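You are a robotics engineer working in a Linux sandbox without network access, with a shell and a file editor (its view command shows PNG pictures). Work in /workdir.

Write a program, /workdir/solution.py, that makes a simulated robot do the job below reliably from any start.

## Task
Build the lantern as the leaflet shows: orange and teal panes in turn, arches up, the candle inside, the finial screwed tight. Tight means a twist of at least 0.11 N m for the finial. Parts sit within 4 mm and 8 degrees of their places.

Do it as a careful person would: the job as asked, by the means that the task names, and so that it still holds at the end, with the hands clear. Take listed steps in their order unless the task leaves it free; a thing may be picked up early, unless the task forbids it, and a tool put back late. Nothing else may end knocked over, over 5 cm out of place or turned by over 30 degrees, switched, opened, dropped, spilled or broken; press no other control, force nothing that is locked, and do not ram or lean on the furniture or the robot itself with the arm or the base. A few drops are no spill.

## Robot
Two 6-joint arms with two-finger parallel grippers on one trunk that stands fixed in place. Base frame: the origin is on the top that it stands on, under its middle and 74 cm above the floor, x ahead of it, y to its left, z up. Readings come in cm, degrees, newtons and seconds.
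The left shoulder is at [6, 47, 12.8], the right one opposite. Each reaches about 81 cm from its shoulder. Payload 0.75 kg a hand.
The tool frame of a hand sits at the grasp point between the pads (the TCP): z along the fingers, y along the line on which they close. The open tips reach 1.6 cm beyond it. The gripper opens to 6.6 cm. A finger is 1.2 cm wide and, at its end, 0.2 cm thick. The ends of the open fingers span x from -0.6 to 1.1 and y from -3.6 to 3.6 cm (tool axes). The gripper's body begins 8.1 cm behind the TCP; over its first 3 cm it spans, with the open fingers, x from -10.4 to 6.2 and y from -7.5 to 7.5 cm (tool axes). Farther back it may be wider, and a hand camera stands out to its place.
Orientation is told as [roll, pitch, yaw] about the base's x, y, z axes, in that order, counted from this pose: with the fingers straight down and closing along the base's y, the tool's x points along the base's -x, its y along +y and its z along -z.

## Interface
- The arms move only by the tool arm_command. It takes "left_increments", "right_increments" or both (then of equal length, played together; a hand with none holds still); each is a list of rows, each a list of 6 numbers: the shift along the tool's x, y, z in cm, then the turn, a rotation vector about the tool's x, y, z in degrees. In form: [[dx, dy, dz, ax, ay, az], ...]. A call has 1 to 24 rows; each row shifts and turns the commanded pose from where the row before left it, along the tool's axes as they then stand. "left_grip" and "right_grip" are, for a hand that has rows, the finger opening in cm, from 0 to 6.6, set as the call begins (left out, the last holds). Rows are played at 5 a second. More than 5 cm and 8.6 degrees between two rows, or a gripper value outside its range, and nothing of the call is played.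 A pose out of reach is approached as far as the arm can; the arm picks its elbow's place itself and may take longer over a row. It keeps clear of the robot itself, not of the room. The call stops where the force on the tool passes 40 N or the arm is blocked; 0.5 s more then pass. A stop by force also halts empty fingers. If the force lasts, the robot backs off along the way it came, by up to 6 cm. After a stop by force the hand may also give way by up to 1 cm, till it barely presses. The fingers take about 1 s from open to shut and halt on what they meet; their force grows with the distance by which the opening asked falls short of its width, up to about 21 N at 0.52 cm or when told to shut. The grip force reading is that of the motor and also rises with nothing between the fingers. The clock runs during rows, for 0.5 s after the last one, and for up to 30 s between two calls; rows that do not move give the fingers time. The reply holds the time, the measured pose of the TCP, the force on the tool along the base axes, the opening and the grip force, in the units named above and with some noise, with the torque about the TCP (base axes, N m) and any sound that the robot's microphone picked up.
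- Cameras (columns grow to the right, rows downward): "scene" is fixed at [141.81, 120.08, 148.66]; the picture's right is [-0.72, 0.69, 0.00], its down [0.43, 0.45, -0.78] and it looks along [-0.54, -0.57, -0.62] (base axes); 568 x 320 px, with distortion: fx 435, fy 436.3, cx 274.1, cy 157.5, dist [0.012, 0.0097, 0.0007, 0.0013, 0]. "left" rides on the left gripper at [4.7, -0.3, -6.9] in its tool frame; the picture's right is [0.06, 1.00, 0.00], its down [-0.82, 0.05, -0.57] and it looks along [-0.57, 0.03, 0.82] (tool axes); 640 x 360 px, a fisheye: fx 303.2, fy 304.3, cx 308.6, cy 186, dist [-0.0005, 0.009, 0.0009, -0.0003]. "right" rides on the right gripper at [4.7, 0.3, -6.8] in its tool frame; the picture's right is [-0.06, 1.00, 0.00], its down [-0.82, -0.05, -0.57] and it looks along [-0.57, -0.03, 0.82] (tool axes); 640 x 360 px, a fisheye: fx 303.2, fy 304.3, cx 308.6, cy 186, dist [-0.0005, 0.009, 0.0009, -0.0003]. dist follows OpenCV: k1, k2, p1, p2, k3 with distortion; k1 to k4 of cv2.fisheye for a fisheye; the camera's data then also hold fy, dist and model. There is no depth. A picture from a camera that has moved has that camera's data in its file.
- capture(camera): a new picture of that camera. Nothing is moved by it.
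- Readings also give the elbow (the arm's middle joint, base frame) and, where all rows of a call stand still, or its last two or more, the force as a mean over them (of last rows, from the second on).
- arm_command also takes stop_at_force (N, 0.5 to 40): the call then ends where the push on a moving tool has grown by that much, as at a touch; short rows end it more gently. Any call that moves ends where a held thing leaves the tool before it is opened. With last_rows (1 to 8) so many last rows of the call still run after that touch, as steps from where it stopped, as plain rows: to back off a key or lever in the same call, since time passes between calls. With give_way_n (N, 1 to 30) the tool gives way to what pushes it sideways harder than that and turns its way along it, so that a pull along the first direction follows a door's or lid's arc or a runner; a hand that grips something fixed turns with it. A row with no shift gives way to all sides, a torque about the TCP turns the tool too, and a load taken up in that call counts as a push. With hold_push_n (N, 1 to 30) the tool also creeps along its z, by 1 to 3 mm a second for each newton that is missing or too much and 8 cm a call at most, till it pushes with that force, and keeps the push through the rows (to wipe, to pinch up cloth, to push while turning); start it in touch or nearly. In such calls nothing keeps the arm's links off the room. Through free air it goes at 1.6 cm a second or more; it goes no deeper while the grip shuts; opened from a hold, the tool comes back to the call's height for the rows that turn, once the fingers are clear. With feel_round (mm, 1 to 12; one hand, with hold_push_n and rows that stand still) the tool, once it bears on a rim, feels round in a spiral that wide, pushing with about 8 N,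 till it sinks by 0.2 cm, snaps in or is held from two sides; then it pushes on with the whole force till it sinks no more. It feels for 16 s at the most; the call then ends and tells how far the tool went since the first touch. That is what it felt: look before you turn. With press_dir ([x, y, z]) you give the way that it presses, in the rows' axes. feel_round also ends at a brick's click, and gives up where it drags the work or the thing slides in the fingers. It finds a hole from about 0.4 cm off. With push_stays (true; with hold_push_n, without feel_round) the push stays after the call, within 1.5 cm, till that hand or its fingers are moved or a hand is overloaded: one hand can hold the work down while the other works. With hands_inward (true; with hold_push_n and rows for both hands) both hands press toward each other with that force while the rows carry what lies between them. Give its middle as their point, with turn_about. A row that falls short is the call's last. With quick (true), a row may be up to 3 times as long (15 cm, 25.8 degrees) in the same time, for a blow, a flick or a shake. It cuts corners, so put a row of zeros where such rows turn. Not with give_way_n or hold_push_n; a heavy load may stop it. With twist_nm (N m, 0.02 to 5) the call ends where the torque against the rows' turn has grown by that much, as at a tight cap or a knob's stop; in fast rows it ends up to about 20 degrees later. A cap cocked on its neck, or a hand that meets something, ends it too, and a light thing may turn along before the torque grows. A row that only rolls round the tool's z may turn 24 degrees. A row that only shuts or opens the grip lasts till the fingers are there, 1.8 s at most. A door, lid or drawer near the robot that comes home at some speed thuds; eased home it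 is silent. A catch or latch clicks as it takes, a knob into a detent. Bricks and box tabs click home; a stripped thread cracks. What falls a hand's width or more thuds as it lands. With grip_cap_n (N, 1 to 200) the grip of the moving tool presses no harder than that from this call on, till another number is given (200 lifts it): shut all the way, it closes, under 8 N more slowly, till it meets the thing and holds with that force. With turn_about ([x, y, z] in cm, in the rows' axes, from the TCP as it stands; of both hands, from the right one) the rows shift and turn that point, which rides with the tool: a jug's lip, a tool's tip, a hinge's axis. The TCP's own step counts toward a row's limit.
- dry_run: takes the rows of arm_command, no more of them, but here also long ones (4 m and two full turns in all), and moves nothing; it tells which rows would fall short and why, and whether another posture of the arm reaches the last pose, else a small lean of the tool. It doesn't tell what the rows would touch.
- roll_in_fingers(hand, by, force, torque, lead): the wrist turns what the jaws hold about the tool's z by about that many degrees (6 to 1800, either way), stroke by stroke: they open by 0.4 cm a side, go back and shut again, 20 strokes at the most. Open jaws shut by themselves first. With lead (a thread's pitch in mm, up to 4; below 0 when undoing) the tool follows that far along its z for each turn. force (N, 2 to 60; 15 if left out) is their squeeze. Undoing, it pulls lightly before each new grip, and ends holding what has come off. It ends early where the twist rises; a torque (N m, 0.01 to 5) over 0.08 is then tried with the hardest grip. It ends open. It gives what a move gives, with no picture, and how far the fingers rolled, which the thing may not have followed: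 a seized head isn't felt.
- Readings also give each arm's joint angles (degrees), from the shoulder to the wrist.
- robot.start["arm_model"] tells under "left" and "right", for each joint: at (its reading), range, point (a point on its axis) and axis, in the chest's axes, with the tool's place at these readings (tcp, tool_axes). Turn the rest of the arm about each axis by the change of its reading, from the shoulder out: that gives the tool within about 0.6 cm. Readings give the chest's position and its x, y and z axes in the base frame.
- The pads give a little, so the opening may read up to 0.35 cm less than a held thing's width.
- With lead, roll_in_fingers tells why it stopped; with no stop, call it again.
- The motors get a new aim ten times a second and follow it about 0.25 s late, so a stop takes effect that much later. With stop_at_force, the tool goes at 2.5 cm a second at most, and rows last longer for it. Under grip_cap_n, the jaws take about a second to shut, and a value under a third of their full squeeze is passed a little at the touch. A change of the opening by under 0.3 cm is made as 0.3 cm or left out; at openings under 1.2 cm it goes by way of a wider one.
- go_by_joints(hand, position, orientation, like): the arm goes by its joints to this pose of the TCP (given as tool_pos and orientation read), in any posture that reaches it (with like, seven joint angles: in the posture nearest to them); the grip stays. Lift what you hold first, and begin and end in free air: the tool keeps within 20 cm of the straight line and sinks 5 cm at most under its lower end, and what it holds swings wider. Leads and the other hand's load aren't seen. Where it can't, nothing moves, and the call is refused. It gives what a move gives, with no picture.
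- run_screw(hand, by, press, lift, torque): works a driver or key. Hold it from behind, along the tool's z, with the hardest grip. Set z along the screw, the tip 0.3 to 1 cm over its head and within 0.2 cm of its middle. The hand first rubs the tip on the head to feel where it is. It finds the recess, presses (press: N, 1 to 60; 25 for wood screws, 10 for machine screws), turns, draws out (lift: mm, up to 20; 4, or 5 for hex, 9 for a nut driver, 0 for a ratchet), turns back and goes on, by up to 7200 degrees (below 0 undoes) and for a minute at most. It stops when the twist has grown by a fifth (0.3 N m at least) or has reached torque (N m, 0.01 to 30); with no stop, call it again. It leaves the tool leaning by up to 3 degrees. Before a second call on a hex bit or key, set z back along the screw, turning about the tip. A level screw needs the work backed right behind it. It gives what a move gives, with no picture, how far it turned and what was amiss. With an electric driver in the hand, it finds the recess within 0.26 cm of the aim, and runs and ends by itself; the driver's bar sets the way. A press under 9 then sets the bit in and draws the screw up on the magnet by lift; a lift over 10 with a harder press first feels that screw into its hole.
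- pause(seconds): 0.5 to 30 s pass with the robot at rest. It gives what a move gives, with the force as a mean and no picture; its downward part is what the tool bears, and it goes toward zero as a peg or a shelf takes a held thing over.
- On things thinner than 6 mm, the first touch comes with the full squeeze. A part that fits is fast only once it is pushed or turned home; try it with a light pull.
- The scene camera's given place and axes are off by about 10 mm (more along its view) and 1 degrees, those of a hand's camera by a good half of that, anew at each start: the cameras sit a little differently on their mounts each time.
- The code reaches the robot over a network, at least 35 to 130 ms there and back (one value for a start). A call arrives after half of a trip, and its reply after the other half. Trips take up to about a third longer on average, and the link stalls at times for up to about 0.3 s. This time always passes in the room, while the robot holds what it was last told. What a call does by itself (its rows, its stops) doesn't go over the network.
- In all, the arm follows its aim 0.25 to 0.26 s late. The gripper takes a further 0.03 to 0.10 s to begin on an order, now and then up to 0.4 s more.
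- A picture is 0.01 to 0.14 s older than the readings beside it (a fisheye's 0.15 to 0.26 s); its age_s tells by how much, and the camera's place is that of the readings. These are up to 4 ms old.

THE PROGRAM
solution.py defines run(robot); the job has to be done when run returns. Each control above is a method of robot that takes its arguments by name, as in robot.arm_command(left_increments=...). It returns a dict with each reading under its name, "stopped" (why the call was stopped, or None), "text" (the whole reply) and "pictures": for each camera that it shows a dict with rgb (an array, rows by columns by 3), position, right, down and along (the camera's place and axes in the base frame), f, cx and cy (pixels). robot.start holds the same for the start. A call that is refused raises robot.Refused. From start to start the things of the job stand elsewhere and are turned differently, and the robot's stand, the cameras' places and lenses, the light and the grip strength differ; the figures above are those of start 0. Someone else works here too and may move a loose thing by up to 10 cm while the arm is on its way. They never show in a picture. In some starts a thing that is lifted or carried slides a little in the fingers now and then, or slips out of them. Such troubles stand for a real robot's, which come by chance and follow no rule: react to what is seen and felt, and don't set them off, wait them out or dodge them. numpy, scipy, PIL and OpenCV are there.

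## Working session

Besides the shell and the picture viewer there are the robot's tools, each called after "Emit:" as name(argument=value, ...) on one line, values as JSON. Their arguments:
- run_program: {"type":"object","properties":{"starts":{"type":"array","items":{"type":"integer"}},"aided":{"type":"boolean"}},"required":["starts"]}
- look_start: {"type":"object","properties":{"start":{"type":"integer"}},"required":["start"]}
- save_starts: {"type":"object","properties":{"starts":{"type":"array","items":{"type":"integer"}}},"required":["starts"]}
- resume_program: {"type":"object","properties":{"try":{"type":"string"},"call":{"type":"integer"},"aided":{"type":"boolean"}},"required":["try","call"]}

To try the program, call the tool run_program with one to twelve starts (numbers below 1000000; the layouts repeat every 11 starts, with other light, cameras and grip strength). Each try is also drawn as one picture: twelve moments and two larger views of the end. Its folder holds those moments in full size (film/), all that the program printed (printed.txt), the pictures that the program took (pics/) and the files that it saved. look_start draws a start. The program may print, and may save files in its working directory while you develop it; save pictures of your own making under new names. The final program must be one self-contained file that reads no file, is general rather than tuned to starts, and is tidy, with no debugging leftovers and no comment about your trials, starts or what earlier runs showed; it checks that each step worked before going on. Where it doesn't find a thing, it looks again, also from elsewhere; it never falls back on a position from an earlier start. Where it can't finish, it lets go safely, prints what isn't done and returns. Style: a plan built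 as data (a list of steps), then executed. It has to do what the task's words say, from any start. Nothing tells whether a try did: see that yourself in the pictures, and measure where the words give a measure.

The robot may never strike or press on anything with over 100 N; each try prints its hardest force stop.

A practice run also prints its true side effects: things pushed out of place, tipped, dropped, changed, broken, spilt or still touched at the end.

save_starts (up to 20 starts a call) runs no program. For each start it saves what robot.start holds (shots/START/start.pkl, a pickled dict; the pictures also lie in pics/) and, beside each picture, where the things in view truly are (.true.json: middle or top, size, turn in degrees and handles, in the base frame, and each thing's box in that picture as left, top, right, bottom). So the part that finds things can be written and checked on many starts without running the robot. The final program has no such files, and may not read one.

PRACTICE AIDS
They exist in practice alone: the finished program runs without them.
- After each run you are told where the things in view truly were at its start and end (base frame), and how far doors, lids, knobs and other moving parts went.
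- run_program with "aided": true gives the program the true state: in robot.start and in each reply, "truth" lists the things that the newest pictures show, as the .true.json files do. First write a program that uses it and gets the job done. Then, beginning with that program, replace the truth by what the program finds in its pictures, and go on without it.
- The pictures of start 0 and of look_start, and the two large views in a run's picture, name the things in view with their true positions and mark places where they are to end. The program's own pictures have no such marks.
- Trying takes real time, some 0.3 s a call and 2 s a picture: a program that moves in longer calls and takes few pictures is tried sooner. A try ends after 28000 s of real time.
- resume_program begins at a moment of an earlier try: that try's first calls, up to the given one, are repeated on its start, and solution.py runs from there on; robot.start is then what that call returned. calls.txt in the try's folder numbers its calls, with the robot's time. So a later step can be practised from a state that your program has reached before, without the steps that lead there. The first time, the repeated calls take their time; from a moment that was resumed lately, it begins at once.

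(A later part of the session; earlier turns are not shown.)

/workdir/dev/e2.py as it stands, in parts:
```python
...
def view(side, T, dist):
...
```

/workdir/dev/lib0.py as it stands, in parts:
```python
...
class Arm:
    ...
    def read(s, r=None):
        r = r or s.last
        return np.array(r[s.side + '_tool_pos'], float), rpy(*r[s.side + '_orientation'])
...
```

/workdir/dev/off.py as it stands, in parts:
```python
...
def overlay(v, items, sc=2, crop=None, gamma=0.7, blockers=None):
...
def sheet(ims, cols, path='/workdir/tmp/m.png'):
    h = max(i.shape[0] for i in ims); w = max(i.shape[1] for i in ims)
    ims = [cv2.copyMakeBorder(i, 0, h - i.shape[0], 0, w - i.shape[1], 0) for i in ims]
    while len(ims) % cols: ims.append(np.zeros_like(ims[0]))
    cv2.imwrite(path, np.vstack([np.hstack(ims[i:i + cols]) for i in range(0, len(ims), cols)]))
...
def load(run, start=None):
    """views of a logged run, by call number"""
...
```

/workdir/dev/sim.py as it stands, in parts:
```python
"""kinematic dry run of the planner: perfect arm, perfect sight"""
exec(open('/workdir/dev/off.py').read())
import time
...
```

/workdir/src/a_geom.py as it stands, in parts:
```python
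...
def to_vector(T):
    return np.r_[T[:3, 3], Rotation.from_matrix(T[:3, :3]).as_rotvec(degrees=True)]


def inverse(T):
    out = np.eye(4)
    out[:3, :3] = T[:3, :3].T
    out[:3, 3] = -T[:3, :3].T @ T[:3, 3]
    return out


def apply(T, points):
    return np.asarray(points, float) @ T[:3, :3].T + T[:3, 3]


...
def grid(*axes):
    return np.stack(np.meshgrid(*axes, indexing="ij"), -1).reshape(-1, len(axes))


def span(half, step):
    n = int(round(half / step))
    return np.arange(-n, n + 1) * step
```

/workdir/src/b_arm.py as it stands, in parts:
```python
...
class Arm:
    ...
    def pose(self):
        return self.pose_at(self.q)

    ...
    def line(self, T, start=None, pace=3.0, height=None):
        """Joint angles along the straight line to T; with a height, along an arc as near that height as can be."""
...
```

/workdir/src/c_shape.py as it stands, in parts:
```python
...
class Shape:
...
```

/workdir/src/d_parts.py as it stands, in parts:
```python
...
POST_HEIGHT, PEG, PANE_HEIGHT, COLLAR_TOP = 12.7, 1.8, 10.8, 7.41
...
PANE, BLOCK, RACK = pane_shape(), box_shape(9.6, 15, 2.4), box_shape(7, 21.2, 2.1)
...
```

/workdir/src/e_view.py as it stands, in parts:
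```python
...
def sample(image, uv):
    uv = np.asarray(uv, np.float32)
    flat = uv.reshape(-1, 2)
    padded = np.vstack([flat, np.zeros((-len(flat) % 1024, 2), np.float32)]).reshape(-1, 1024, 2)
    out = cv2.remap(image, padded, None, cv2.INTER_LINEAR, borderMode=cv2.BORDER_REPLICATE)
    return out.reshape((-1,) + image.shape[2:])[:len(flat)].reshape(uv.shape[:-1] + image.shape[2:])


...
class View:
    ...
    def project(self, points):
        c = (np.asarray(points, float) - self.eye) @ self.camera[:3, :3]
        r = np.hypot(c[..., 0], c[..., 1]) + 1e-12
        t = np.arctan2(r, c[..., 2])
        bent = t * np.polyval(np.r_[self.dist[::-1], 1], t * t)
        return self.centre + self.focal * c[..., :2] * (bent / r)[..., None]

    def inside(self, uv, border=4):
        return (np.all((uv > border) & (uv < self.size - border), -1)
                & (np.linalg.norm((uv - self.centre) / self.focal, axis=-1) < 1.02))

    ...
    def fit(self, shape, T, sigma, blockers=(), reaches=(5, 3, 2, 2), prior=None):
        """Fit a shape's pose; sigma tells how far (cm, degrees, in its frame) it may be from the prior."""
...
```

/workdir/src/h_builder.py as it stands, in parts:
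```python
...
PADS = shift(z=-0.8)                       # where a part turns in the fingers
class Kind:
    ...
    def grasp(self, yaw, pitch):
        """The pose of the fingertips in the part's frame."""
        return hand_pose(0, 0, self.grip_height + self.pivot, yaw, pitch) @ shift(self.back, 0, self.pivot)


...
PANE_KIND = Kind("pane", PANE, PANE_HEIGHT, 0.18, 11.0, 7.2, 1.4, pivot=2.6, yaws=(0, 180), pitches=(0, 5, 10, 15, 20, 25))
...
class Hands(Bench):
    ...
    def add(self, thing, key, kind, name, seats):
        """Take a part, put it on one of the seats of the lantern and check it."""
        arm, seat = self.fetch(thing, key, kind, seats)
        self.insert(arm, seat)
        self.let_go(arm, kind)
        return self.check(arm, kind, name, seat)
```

```bash
cd /workdir; sed -n '/-- set the base/,/-- post 3/p' runs/030_start202/notes.txt | cut -c1-110; sed -n '/-- orange pane 1/,$p' runs/030_start202/notes.txt | head -40| cut -c1-110; echo; sed -n '/-- orange pane 1/,$p' runs/030_start209/notes.txt | head -50| cut -c1-110
```

```text
47-- set the base
47  goal [-3.  -5.5  0. ] 9 1.8 43.8
50  sight base 0.92 229 [ 0.02  0.02  0.02  0.08  0.15 -0.06]
53  ring 4.73
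57  slid 2 [ 0.59 -0.03 -0.02 -0.08 -0.15  1.06]
60  sight base 0.93 277 [-0.16 -0.04  0.09  0.07 -0.04 -1.23]
60  goal [ 0.  -0.5  0. ] 0 0.0 0.3
== state 60 set the base t=140
60-- the candle
60  grasp 0.1 [0, 330]
62  sight candle 0.81 81 [-0.12  0.08 -0.09 -0.1  -0.56 -0.  ]
67  width 3.64 [ 0.06 -0.02  0.15  0.07  0.07 -0.33]
70  held 0.66 70 [ 0.03 -0.03 -0.06 -0.11 -0.34  0.02]
70  sight base 0.86 123 [-0.02  0.03 -0.01  0.01 -0.02  0.05]
72  settled [ 0.02  0.02  1.87 -0.01  0.05 -0.1 ]
73  sink 0.87 [ 0.03  0.01  0.78 -0.03 -0.02 -0.13] 
74  sink 0.0 [-0.01 -0.    0.03 -0.03 -0.04 -0.16] 
78  sight base 0.85 296 [ 0.02  0.   -0.02 -0.21  0.05 -0.07]
78  check 0.7 70 [ 0.01 -0.    0.09 -0.26 -0.44  0.  ]
== state 78 the candle t=169
78-- post 1
78  grasp 2.3 [-5, 240]
80  sight post block 0.89 412 [ 0.13 -0.08 -0.02 -0.03 -0.18 -0.05]
80  part 0.94 157 [ 0.   -0.02 -0.04  0.02 -0.05  0.43]
83  width 1.68 [ 0.04 -0.11  0.24  0.04  0.17 -0.06]
85  held 0.83 128 [-0.01 -0.1  -0.04 -0.37 -0.24 -0.36]
85  sight base 0.9 104 [ 0.04 -0.12 -0.04 -0.07  0.02  0.22]
88  settled [ 0.   -0.    1.98 -0.01 -0.08 -0.33]
89  sink 1.1 [ 0.03  0.03  1.25  0.14 -0.05 -0.05] 
90  sink 0.0 [ 0.03  0.    0.07  0.02 -0.08  0.03] 
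94  sight base 0.95 261 [ 0.04  0.01  0.03  0.32 -0.07 -0.14]
94  check 0.98 164 [ 0.01  0.02 -0.07  0.25 -0.13 -0.  ]
== state 94 post 1 t=192
94-- post 2
94  grasp 1.1 [-5, 300]
96  sight post block 0.87 385 [-0.04  0.    0.06  0.01  0.33 -0.11]
96  part 0.85 119 [ 0.   -0.   -0.03  0.02  0.02  1.1 ]
100  width 1.68 [-0.    0.07 -0.02 -0.03 -0.15  0.01]
102  held 0.82 107 [-0.05  0.08  0.    0.55  0.31  1.08]
102  sight base 0.87 236 [ 0.01  0.12 -0.04 -0.09  0.01 -0.06]
107  settled [-0.02  0.03  1.76  0.21  0.19 -0.12]
108  sink 1.1 [-0.06 -0.04  1.05 -0.02  0.18  0.03] 
109  sink 0.0 [-0.05 -0.06  0.36 -0.01  0.11 -0.14] 
110  sink 0.0 [ 0.08 -0.17  0.08 -0.26 -0.22 -0.16] 
114  sight base 0.87 340 [-0.03 -0.05  0.09 -0.08 -0.13  0.18]
114  check 0.89 126 [ 0.02 -0.02 -0.03 -0.04 -0.02  0.24]
== state 114 post 2 t=218
114-- post 3
188-- orange pane 1
188  grasp 8.0 [10, 180]
191  sight pane rack 0.78 562 [ 0.11  0.05 -0.02 -0.16 -0.16  0.22]
191  part 0.91 120 [-0.   -0.02 -0.03 -0.06  0.05  0.07]
194  width 0.2 [-0.04  0.06 -0.   -0.11  0.07  0.03]
196  held 0.91 139 [-0.26  0.06  0.09  0.24 -4.63 -0.23]
198  held 0.87 132 [-0.    0.02 -0.   -0.19 -0.    0.4 ]
198  sight base 0.87 703 [ 0.03 -0.03 -0.12 -0.04 -0.16 -0.15]
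201  settled [-0.03 -0.   11.13  0.35 -0.06 -0.07]
202  sink 10.4 [-0.15  0.04 10.52 -0.05  0.08 -0.12] 
203  sink 7.8 [-0.07 -0.41 10.19 -2.49 -1.33 -0.55] 
204  sink 7.8 [-1.47 -1.06  8.85 -1.83 -0.52 -1.15] 
207  held 0.58 77 [ 0.04 -0.02 -0.1   0.11 -0.83 -0.09]
209  held 0.6 70 [ 0.    0.   -0.    0.12 -0.    0.12]
209  sight base 0.87 688 [-0.05  0.05  0.01  0.04  0.07  0.04]
214  settled [ 0.11  0.1  11.3   0.2  -0.14  0.28]
215  sink 10.4 [-0.05 -0.01 10.6   0.01  0.19 -0.01] 
216  sink 7.8 [ 0.09 -0.26  9.9  -2.1  -1.44 -0.2 ] 
217  sink 7.8 [-0.85 -0.76  9.13 -2.1  -0.69 -0.91] 
220  held 0.67 74 [ 0.62  0.01  1.57 -0.06  0.43 -0.57]
222  held 0.6 68 [ 0.    0.   -0.   -0.17 -0.    0.1 ]
222  sight base 0.86 721 [ 0.04 -0.01 -0.05 -0.02 -0.06  0.02]
224  settled [ 0.07 -0.02 11.17  0.17  0.19  0.11]
225  sink 10.4 [-0.02  0.04 10.32  0.12  0.07 -0.12] 
226  sink 7.8 [-0.06 -0.07  8.05 -0.35 -0.18 -0.13] 
227  sink 5.2 [-1.   -0.65  6.69 -1.72 -0.62 -0.78] 
228  sink 5.2 [-1.41 -0.77  5.88 -1.58 -0.37 -1.1 ] 
231  held 0.82 100 [ -0.51  -0.01  -1.11  -0.03 -10.6    0.31]
233  held 0.84 102 [ 0.    0.    0.   -0.02  0.   -0.02]
233  sight base 0.86 543 [-0.    0.01  0.03  0.01  0.01  0.13]
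234  settled [-0.03  0.1  11.21  0.08 -0.04  0.25]
235  sink 10.4 [ 0.    0.08 10.25  0.34  0.05  0.22] 
236  sink 7.8 [-0.04 -0.02  7.72  0.15  0.11 -0.1 ] 
237  sink 5.2 [ 0.32 -0.21  6.05 -0.96 -0.86 -0.47] 
238  sink 5.2 [ 0.19 -0.38  5.77 -1.28 -0.85 -0.35] 
241  held 0.7 86 [-0.01 -0.01 -0.01  0.16 -0.05 -0.44]
243  held 0.72 88 [ 0.    0.01 -0.   -0.06 -0.    0.19]
243  sight base 0.85 538 [-0.01  0.01  0.01  0.04  0.01  0.04]
248  settled [ 0.03 -0.16 11.27 -0.21  0.14  0.06]
249  sink 10.4 [ 0.04  0.1  10.22  0.34  0.33  0.06] 

198-- orange pane 1
198  grasp 3.4 [0, 0]
201  sight pane rack 0.72 566 [-0.05 -0.31  0.11  0.17  0.12  0.31]
201  part 0.74 99 [-0.05 -0.06 -0.02 -0.38  0.28 -0.01]
204  width 0.17 [-0.05 -0.07 -0.05  0.24 -0.19 -0.05]
206  held 0.87 132 [-0.07 -0.07 -0.    0.22 -0.33 -0.26]
208  held 0.79 119 [-0.    0.   -0.   -0.03  0.    0.42]
208  sight base 0.85 748 [-0.03  0.23 -0.08  0.56  0.1  -0.03]
213  settled [ 0.02 -0.02 11.29  0.03  0.01  0.01]
214  sink 10.4 [ 0.02 -0.03 10.22  0.11  0.07  0.02] 
215  sink 7.8 [ 0.02 -0.03  7.73  0.03  0.03  0.04] 
216  sink 5.2 [ 0.05 -0.02  5.36 -0.22 -0.14  0.43] 
217  sink 2.6 [0.07 0.03 2.6  0.04 0.02 0.22] 
218  sink 0.0 [ 0.08 -0.03  0.    0.15  0.07  0.1 ] 
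222  sight base 0.81 700 [ 0.   -0.1   0.06 -0.04 -0.05  0.07]
222  check 0.81 51 [-0.07 -0.    0.41 -0.17 -0.24 -0.04]
== state 222 orange pane 1 t=353
222-- orange pane 2
222  grasp 3.1 [0, 0]
224  sight pane rack 0.8 582 [ 0.05 -0.04 -0.05  0.04 -0.07 -0.19]
224  part 0.85 112 [-0.   -0.   -0.04 -0.05  0.05  0.51]
228  width 0.17 [ 0.02  0.05  0.   -0.07  0.06  0.09]
230  held 0.67 103 [ 0.17  0.04 -0.91 -0.29 -0.9  -0.45]
232  held 0.68 104 [ 0.   -0.01  0.    0.06  0.    0.01]
232  sight base 0.78 663 [ 0.02  0.08  0.01  0.05 -0.05  0.09]
237  settled [-0.01 -0.04 11.24  0.04  0.04 -0.03]
238  sink 10.4 [-0.06 -0.09 10.3   0.02  0.35  0.05] 
239  sink 7.8 [-0.05 -0.    7.87  0.09  0.04 -0.18] 
240  sink 5.2 [-0.06 -0.02  5.07  0.08 -0.06  0.01] 
241  sink 2.6 [-0.05  0.01  2.93  0.11 -0.47 -0.29] 
242  sink 2.6 [ 0.07  0.03  2.39  0.01 -0.46 -0.08] 
243  sink 0.0 [ 0.09  0.04  0.74  0.01 -0.76  0.13] 
244  sink 0.0 [ 0.12  0.02  0.73 -0.07 -1.    0.05] 
247  held 0.68 105 [ 0.    0.   -0.01 -0.09  0.02 -0.02]
249  held 0.54 82 [-0.   -0.    0.    0.08 -0.    0.04]
249  sight base 0.79 679 [ 0.02  0.   -0.01 -0.07 -0.06 -0.3 ]
254  settled [-0.12  0.04 11.16  0.15  0.29 -0.07]
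255  sink 10.4 [ 0.02  0.02 10.33  0.06  0.19 -0.05] 
256  sink 7.8 [-0.06  0.02  7.94  0.03  0.19  0.15] 
257  sink 5.2 [-0.11  0.    5.14  0.04  0.2   0.07] 
258  sink 2.6 [ 0.    0.03  3.06  0.04 -0.42  0.16] 
259  sink 2.6 [ 0.01  0.    2.5  -0.05 -0.46  0.22] 
260  sink 0.0 [ 0.02 -0.03  0.74 -0.11 -0.6  -0.08] 
261  sink 0.0 [ 0.12 -0.04  0.76 -0.14 -1.2   0.05] 
264  held 0.64 98 [-0.    0.01  0.02 -0.04  0.25  0.06]
266  held 0.52 79 [ 0.   -0.01  0.    0.17 -0.   -0.08]
266  sight base 0.79 675 [ 0.02 -0.04  0.05 -0.12 -0.01  0.08]
267  settled [ 0.09 -0.02 11.44 -0.13 -0.07 -0.18]
268  sink 10.4 [-0.05  0.05 10.31  0.07  0.31 -0.01] 
269  sink 7.8 [-0.05  0.02  7.71  0.03  0.41  0.19] 
```

```bash
cd /workdir; cat >> dev/off.py <<'E'
def held_poses(L, V, kindname='PANE'):
    pass
E
python - <<'E'
p='src/h_builder.py'; s=open(p).read()
E
cat > tmp/t.py <<'E'
exec(open('/workdir/dev/off.py').read())
ims=[]
for st,ns in ((202,(196,198,207)),(209,(206,230,232))):
    L,V=load(30,st)
    for n in ns:
        v=V[n]; im=overlay(v,[],2.0,(250,0,390,360)).copy(); cv2.putText(im,'%d %d'%(st,n),(3,14),0,.5,(0,255,255)); ims.append(im)
sheet(ims,6)
E
python tmp/t.py
```

```text
(no output)
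```

View /workdir/tmp/m.png

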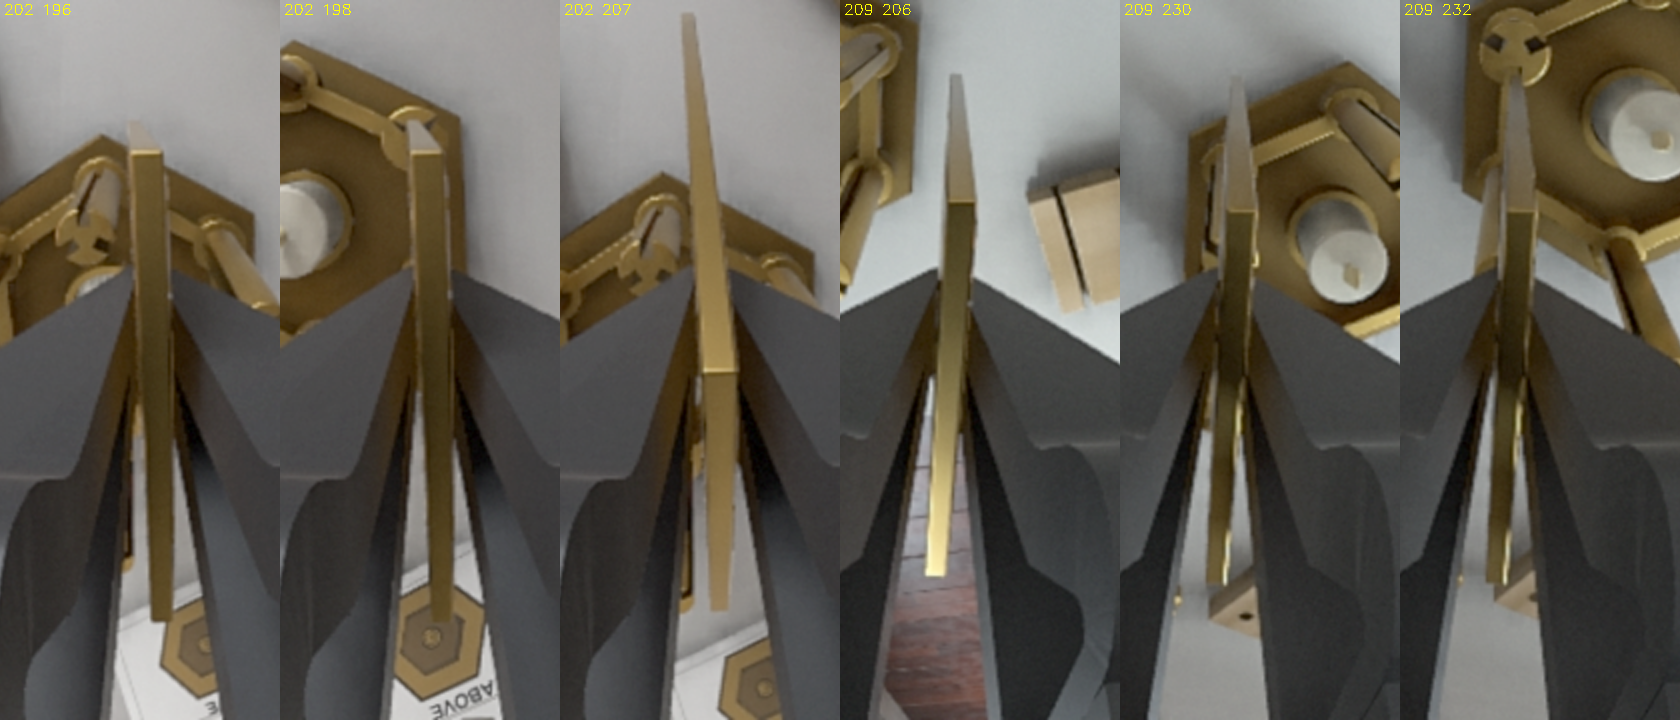

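```bash
cd /workdir
cat > src/g_u_pane.py <<'E'
# ----------------------------------------------------------------------------
# Panes: a hand's camera sees the pane between its fingers edge on
# ----------------------------------------------------------------------------


def pane_corners(view, T, spread):
    """Find the two ends of a pane's top edge within about spread cm. Gives points on the rays to them."""
    s = span(5.6, 0.02)
    points = apply(T, grid(s, [-0.25, -0.06, 0, 0.06, 0.25], [PANE_HEIGHT])).reshape(len(s), 5, 3)
    uv = view.project(points)
    colours = sample(view.image, uv)
    middle = colours[:, 1:4].mean(1)
    sharp = np.linalg.norm(np.gradient(middle, axis=0), axis=1) / np.linalg.norm(np.gradient(uv[:, 2], axis=0), axis=1)
    distinct = np.minimum(np.linalg.norm(colours[:, ::4] - middle[:, None], axis=2).min(1), 40) / 40
    falls = np.convolve(distinct, np.r_[-np.ones(25), np.zeros(7), np.ones(25)] / 25, "same")
    near = np.sign(apply(inverse(T), view.eye)[0])
    found = []
    for end in (1, -1):
        merit = np.sqrt(sharp / (sharp + 25)) * view.inside(uv[:, 2])
        if end != near:
            merit = merit * (1 + 0.8 * end * falls)
        merit = merit * (1 - 0.5 / (1 + (spread / (np.abs(s - 2.85 * end) + 1e-6)) ** 2)) * (np.abs(s - 2.85 * end) < 2.6)
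        k = merit.argmax()
        around = np.abs(np.linalg.norm(uv[:, 2] - uv[k, 2], axis=1)) < 3
        found.append(np.average(points[around, 2], 0, sharp[around] ** 2))
    return np.array(found)
E
cat > tmp/t.py <<'E'
exec(open('/workdir/dev/off.py').read())
ims=[]
for run,st,pitch in ((30,202,10),(30,209,0)):
    L,V=load(run,st)
    for n in [n for n in V.ns if 0.05<V.recs[n]['width']<0.4][::1][:20]:
        v=V[n]; held=inverse(PANE_KIND.grasp(0,pitch)); sh=Shape().add(PANE,inverse(PADS)@held)
        f=v.fit(sh,v.hand@PADS,[0,.1,0,1,0,3]); T=f.pose@inverse(PADS)@held
        C=pane_corners(v,T,1.0); im=overlay(v,[],1.0,None).copy()
        for u in v.project(C): cv2.line(im,(int(u[0])-22,int(u[1]+.5)),(int(u[0])-10,int(u[1]+.5)),(0,255,0),1); cv2.line(im,(int(u[0])+22,int(u[1]+.5)),(int(u[0])+10,int(u[1]+.5)),(0,255,0),1)
        im=im[:,285:360].copy(); cv2.putText(im,'%d'%n,(3,14),0,.45,(0,255,255)); ims.append(cv2.resize(im,None,fx=1.25,fy=1.25))
sheet(ims,20)
E
python tmp/t.py
```

```text
(no output)
```

View /workdir/tmp/m.png

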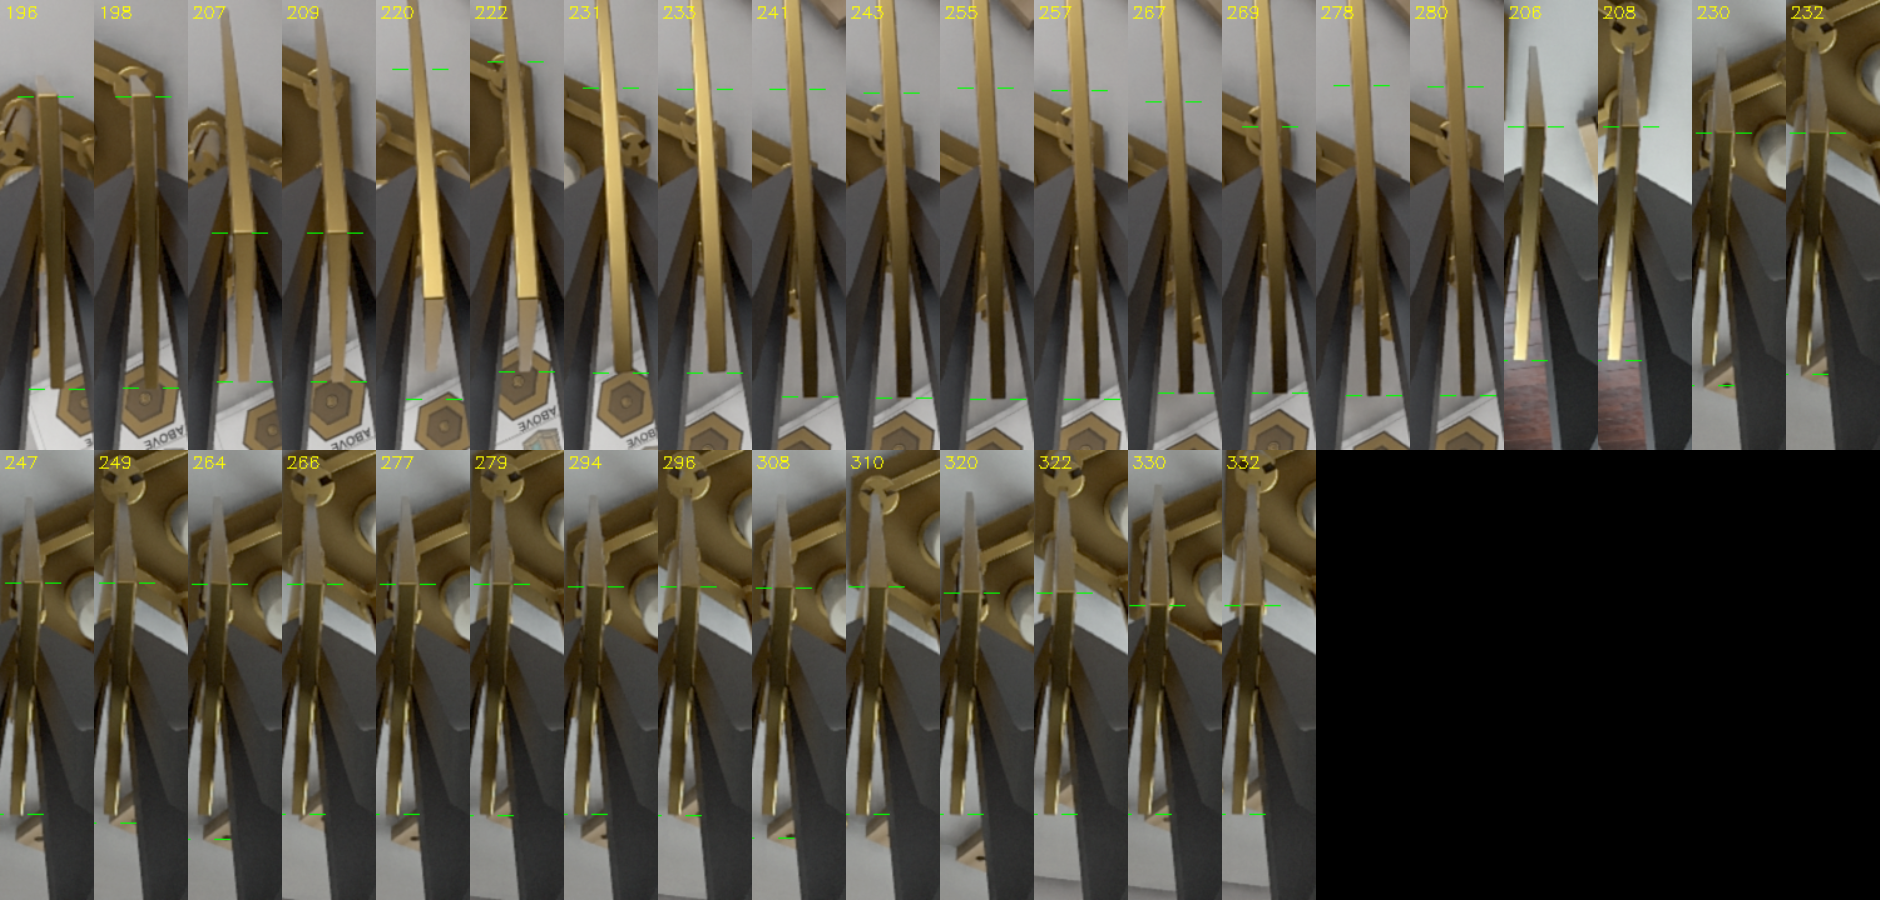

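```bash
cd /workdir; cat > tmp/t.py <<'E'
exec(open('/workdir/dev/off.py').read())
ims=[]
L,V=load(30,209)
for n in (208,232):
    v=V[n]; held=inverse(PANE_KIND.grasp(0,0)); sh=Shape().add(PANE,inverse(PADS)@held)
    f=v.fit(sh,v.hand@PADS,[0,.1,0,1,0,3]); T=f.pose@inverse(PADS)@held; print(f.share,to_vector(inverse(v.hand@PADS)@f.pose))
    for it in ([],[(PANE,v.hand@held)],[(PANE,T)]): ims.append(overlay(v,it,3,(275,20,345,310)))
sheet(ims,6)
E
python tmp/t.py
```

```text
0.7933333333333333 [ 0.    -0.     0.    -0.012  0.     0.23 ]
0.6754966887417219 [ 0.    -0.001  0.     0.119 -0.    -0.063]
```

View /workdir/tmp/m.png

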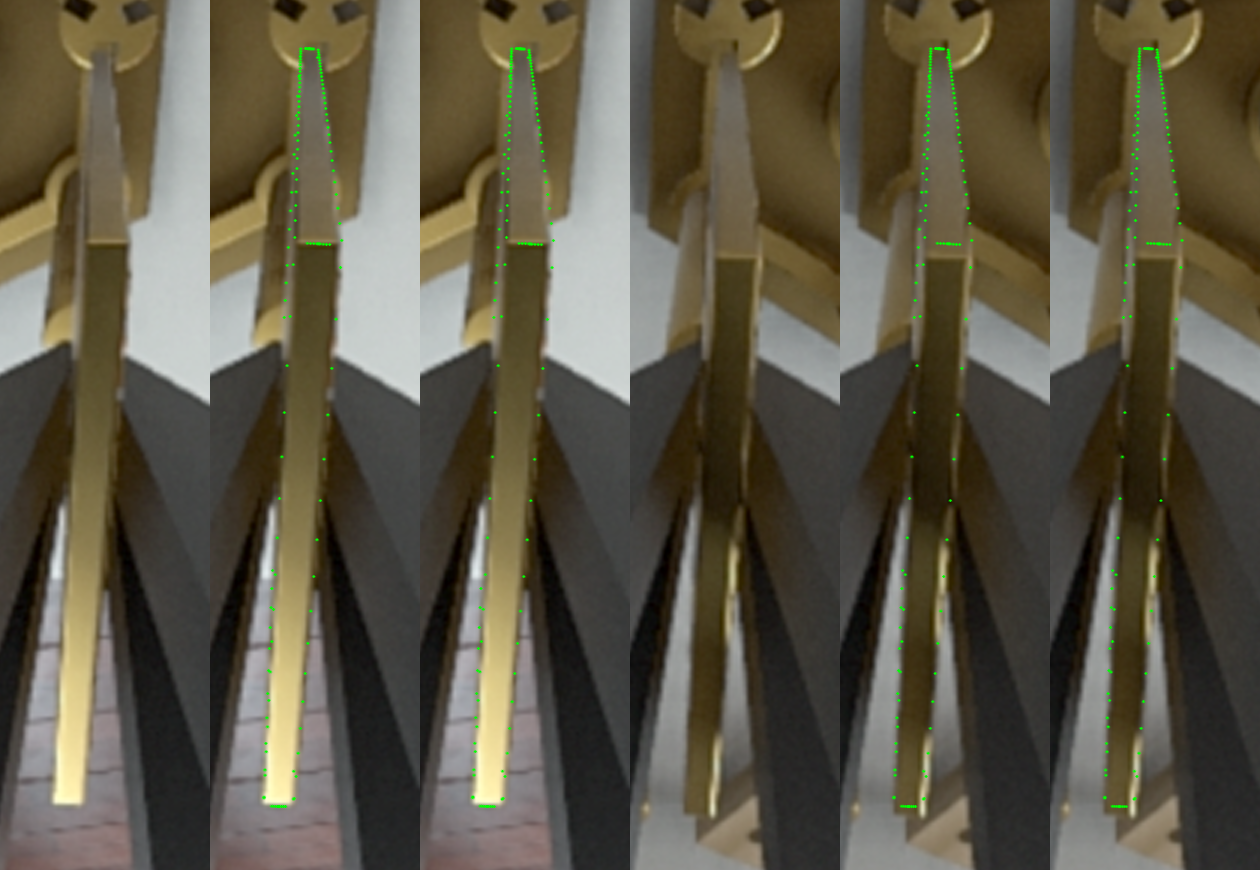

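```bash
cd /workdir; cat > src/g_u_pane.py <<'E'
# ----------------------------------------------------------------------------
# Panes: a hand's camera sees the pane between its fingers edge on
# ----------------------------------------------------------------------------


def pane_corners(view, T, reach):
    """Find the two ends of a pane's top edge within reach. Gives points on the rays to them, the near one first."""
    near = np.sign(apply(inverse(T), view.eye)[0])
    s, y = -near * span(2.85 + reach, 0.02), span(0.24, 0.03)
    points = apply(T, grid(s, y, [PANE_HEIGHT])).reshape(len(s), len(y), 3)
    uv = view.project(points)
    colours = sample(view.image, uv)
    along, across = (np.linalg.norm(np.gradient(uv, axis=k), axis=2) for k in (0, 1))
    sharp = np.linalg.norm(np.gradient(colours[:, 6:11].mean(1), axis=0), axis=1) / along[:, 8] * view.inside(uv[:, 8])
    sides = np.linalg.norm(np.gradient(colours, axis=1), axis=2) / across
    sides = np.minimum(sides[:, 1:6].max(1), sides[:, 11:16].max(1))
    flanked = np.cumsum((np.clip(sides / 8, 0, 1) - 0.6) * along[:, 8])
    found = []
    for end, merit in ((near, np.sqrt(sharp)), (-near, flanked + 6 * sharp / (sharp + 6))):
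        off = (s - 2.85 * end) / reach
        k = np.argmax(np.where(np.abs(off) < 1, merit - off ** 2, -np.inf))
        around = np.linalg.norm(uv[:, 8] - uv[k, 8], axis=1) < 3
        found.append(np.average(points[around, 8], 0, sharp[around] ** 2 + 1e-6))
    return np.array(found)
E
cat > tmp/t.py <<'E'
exec(open('/workdir/dev/off.py').read())
ims=[]
def do(v,T,n):
    C=pane_corners(v,T,2.4); im=overlay(v,[],1.0,None).copy()
    for u in v.project(C): cv2.line(im,(int(u[0])-22,int(u[1]+.5)),(int(u[0])-10,int(u[1]+.5)),(0,255,0),1); cv2.line(im,(int(u[0])+22,int(u[1]+.5)),(int(u[0])+10,int(u[1]+.5)),(0,255,0),1)
    im=im[:340,285:360].copy(); cv2.putText(im,'%d'%n,(3,14),0,.45,(0,255,255)); ims.append(cv2.resize(im,None,fx=1.25,fy=1.25))
for run,st,pitch,m in ((30,202,10,4),(30,209,0,11),(22,4,0,9),(24,4,0,9)):
    L,V=load(run,st)
    for n in [n for n in V.ns if 0.05<V.recs[n]['width']<0.4][:m]:
        v=V[n]; held=inverse(PANE_KIND.grasp(0,pitch)); do(v,v.hand@held,n)
    for n in [n for n in V.ns if 1.2<V.recs[n]['width']<1.6][:4]:
        v=V[n]; do(v,v.camera@[f for f in v.rec['fits'] if f[0]=='PANE'][-1][1],-n)
sheet(ims,20)
E
python tmp/t.py
```

```text
(no output)
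```

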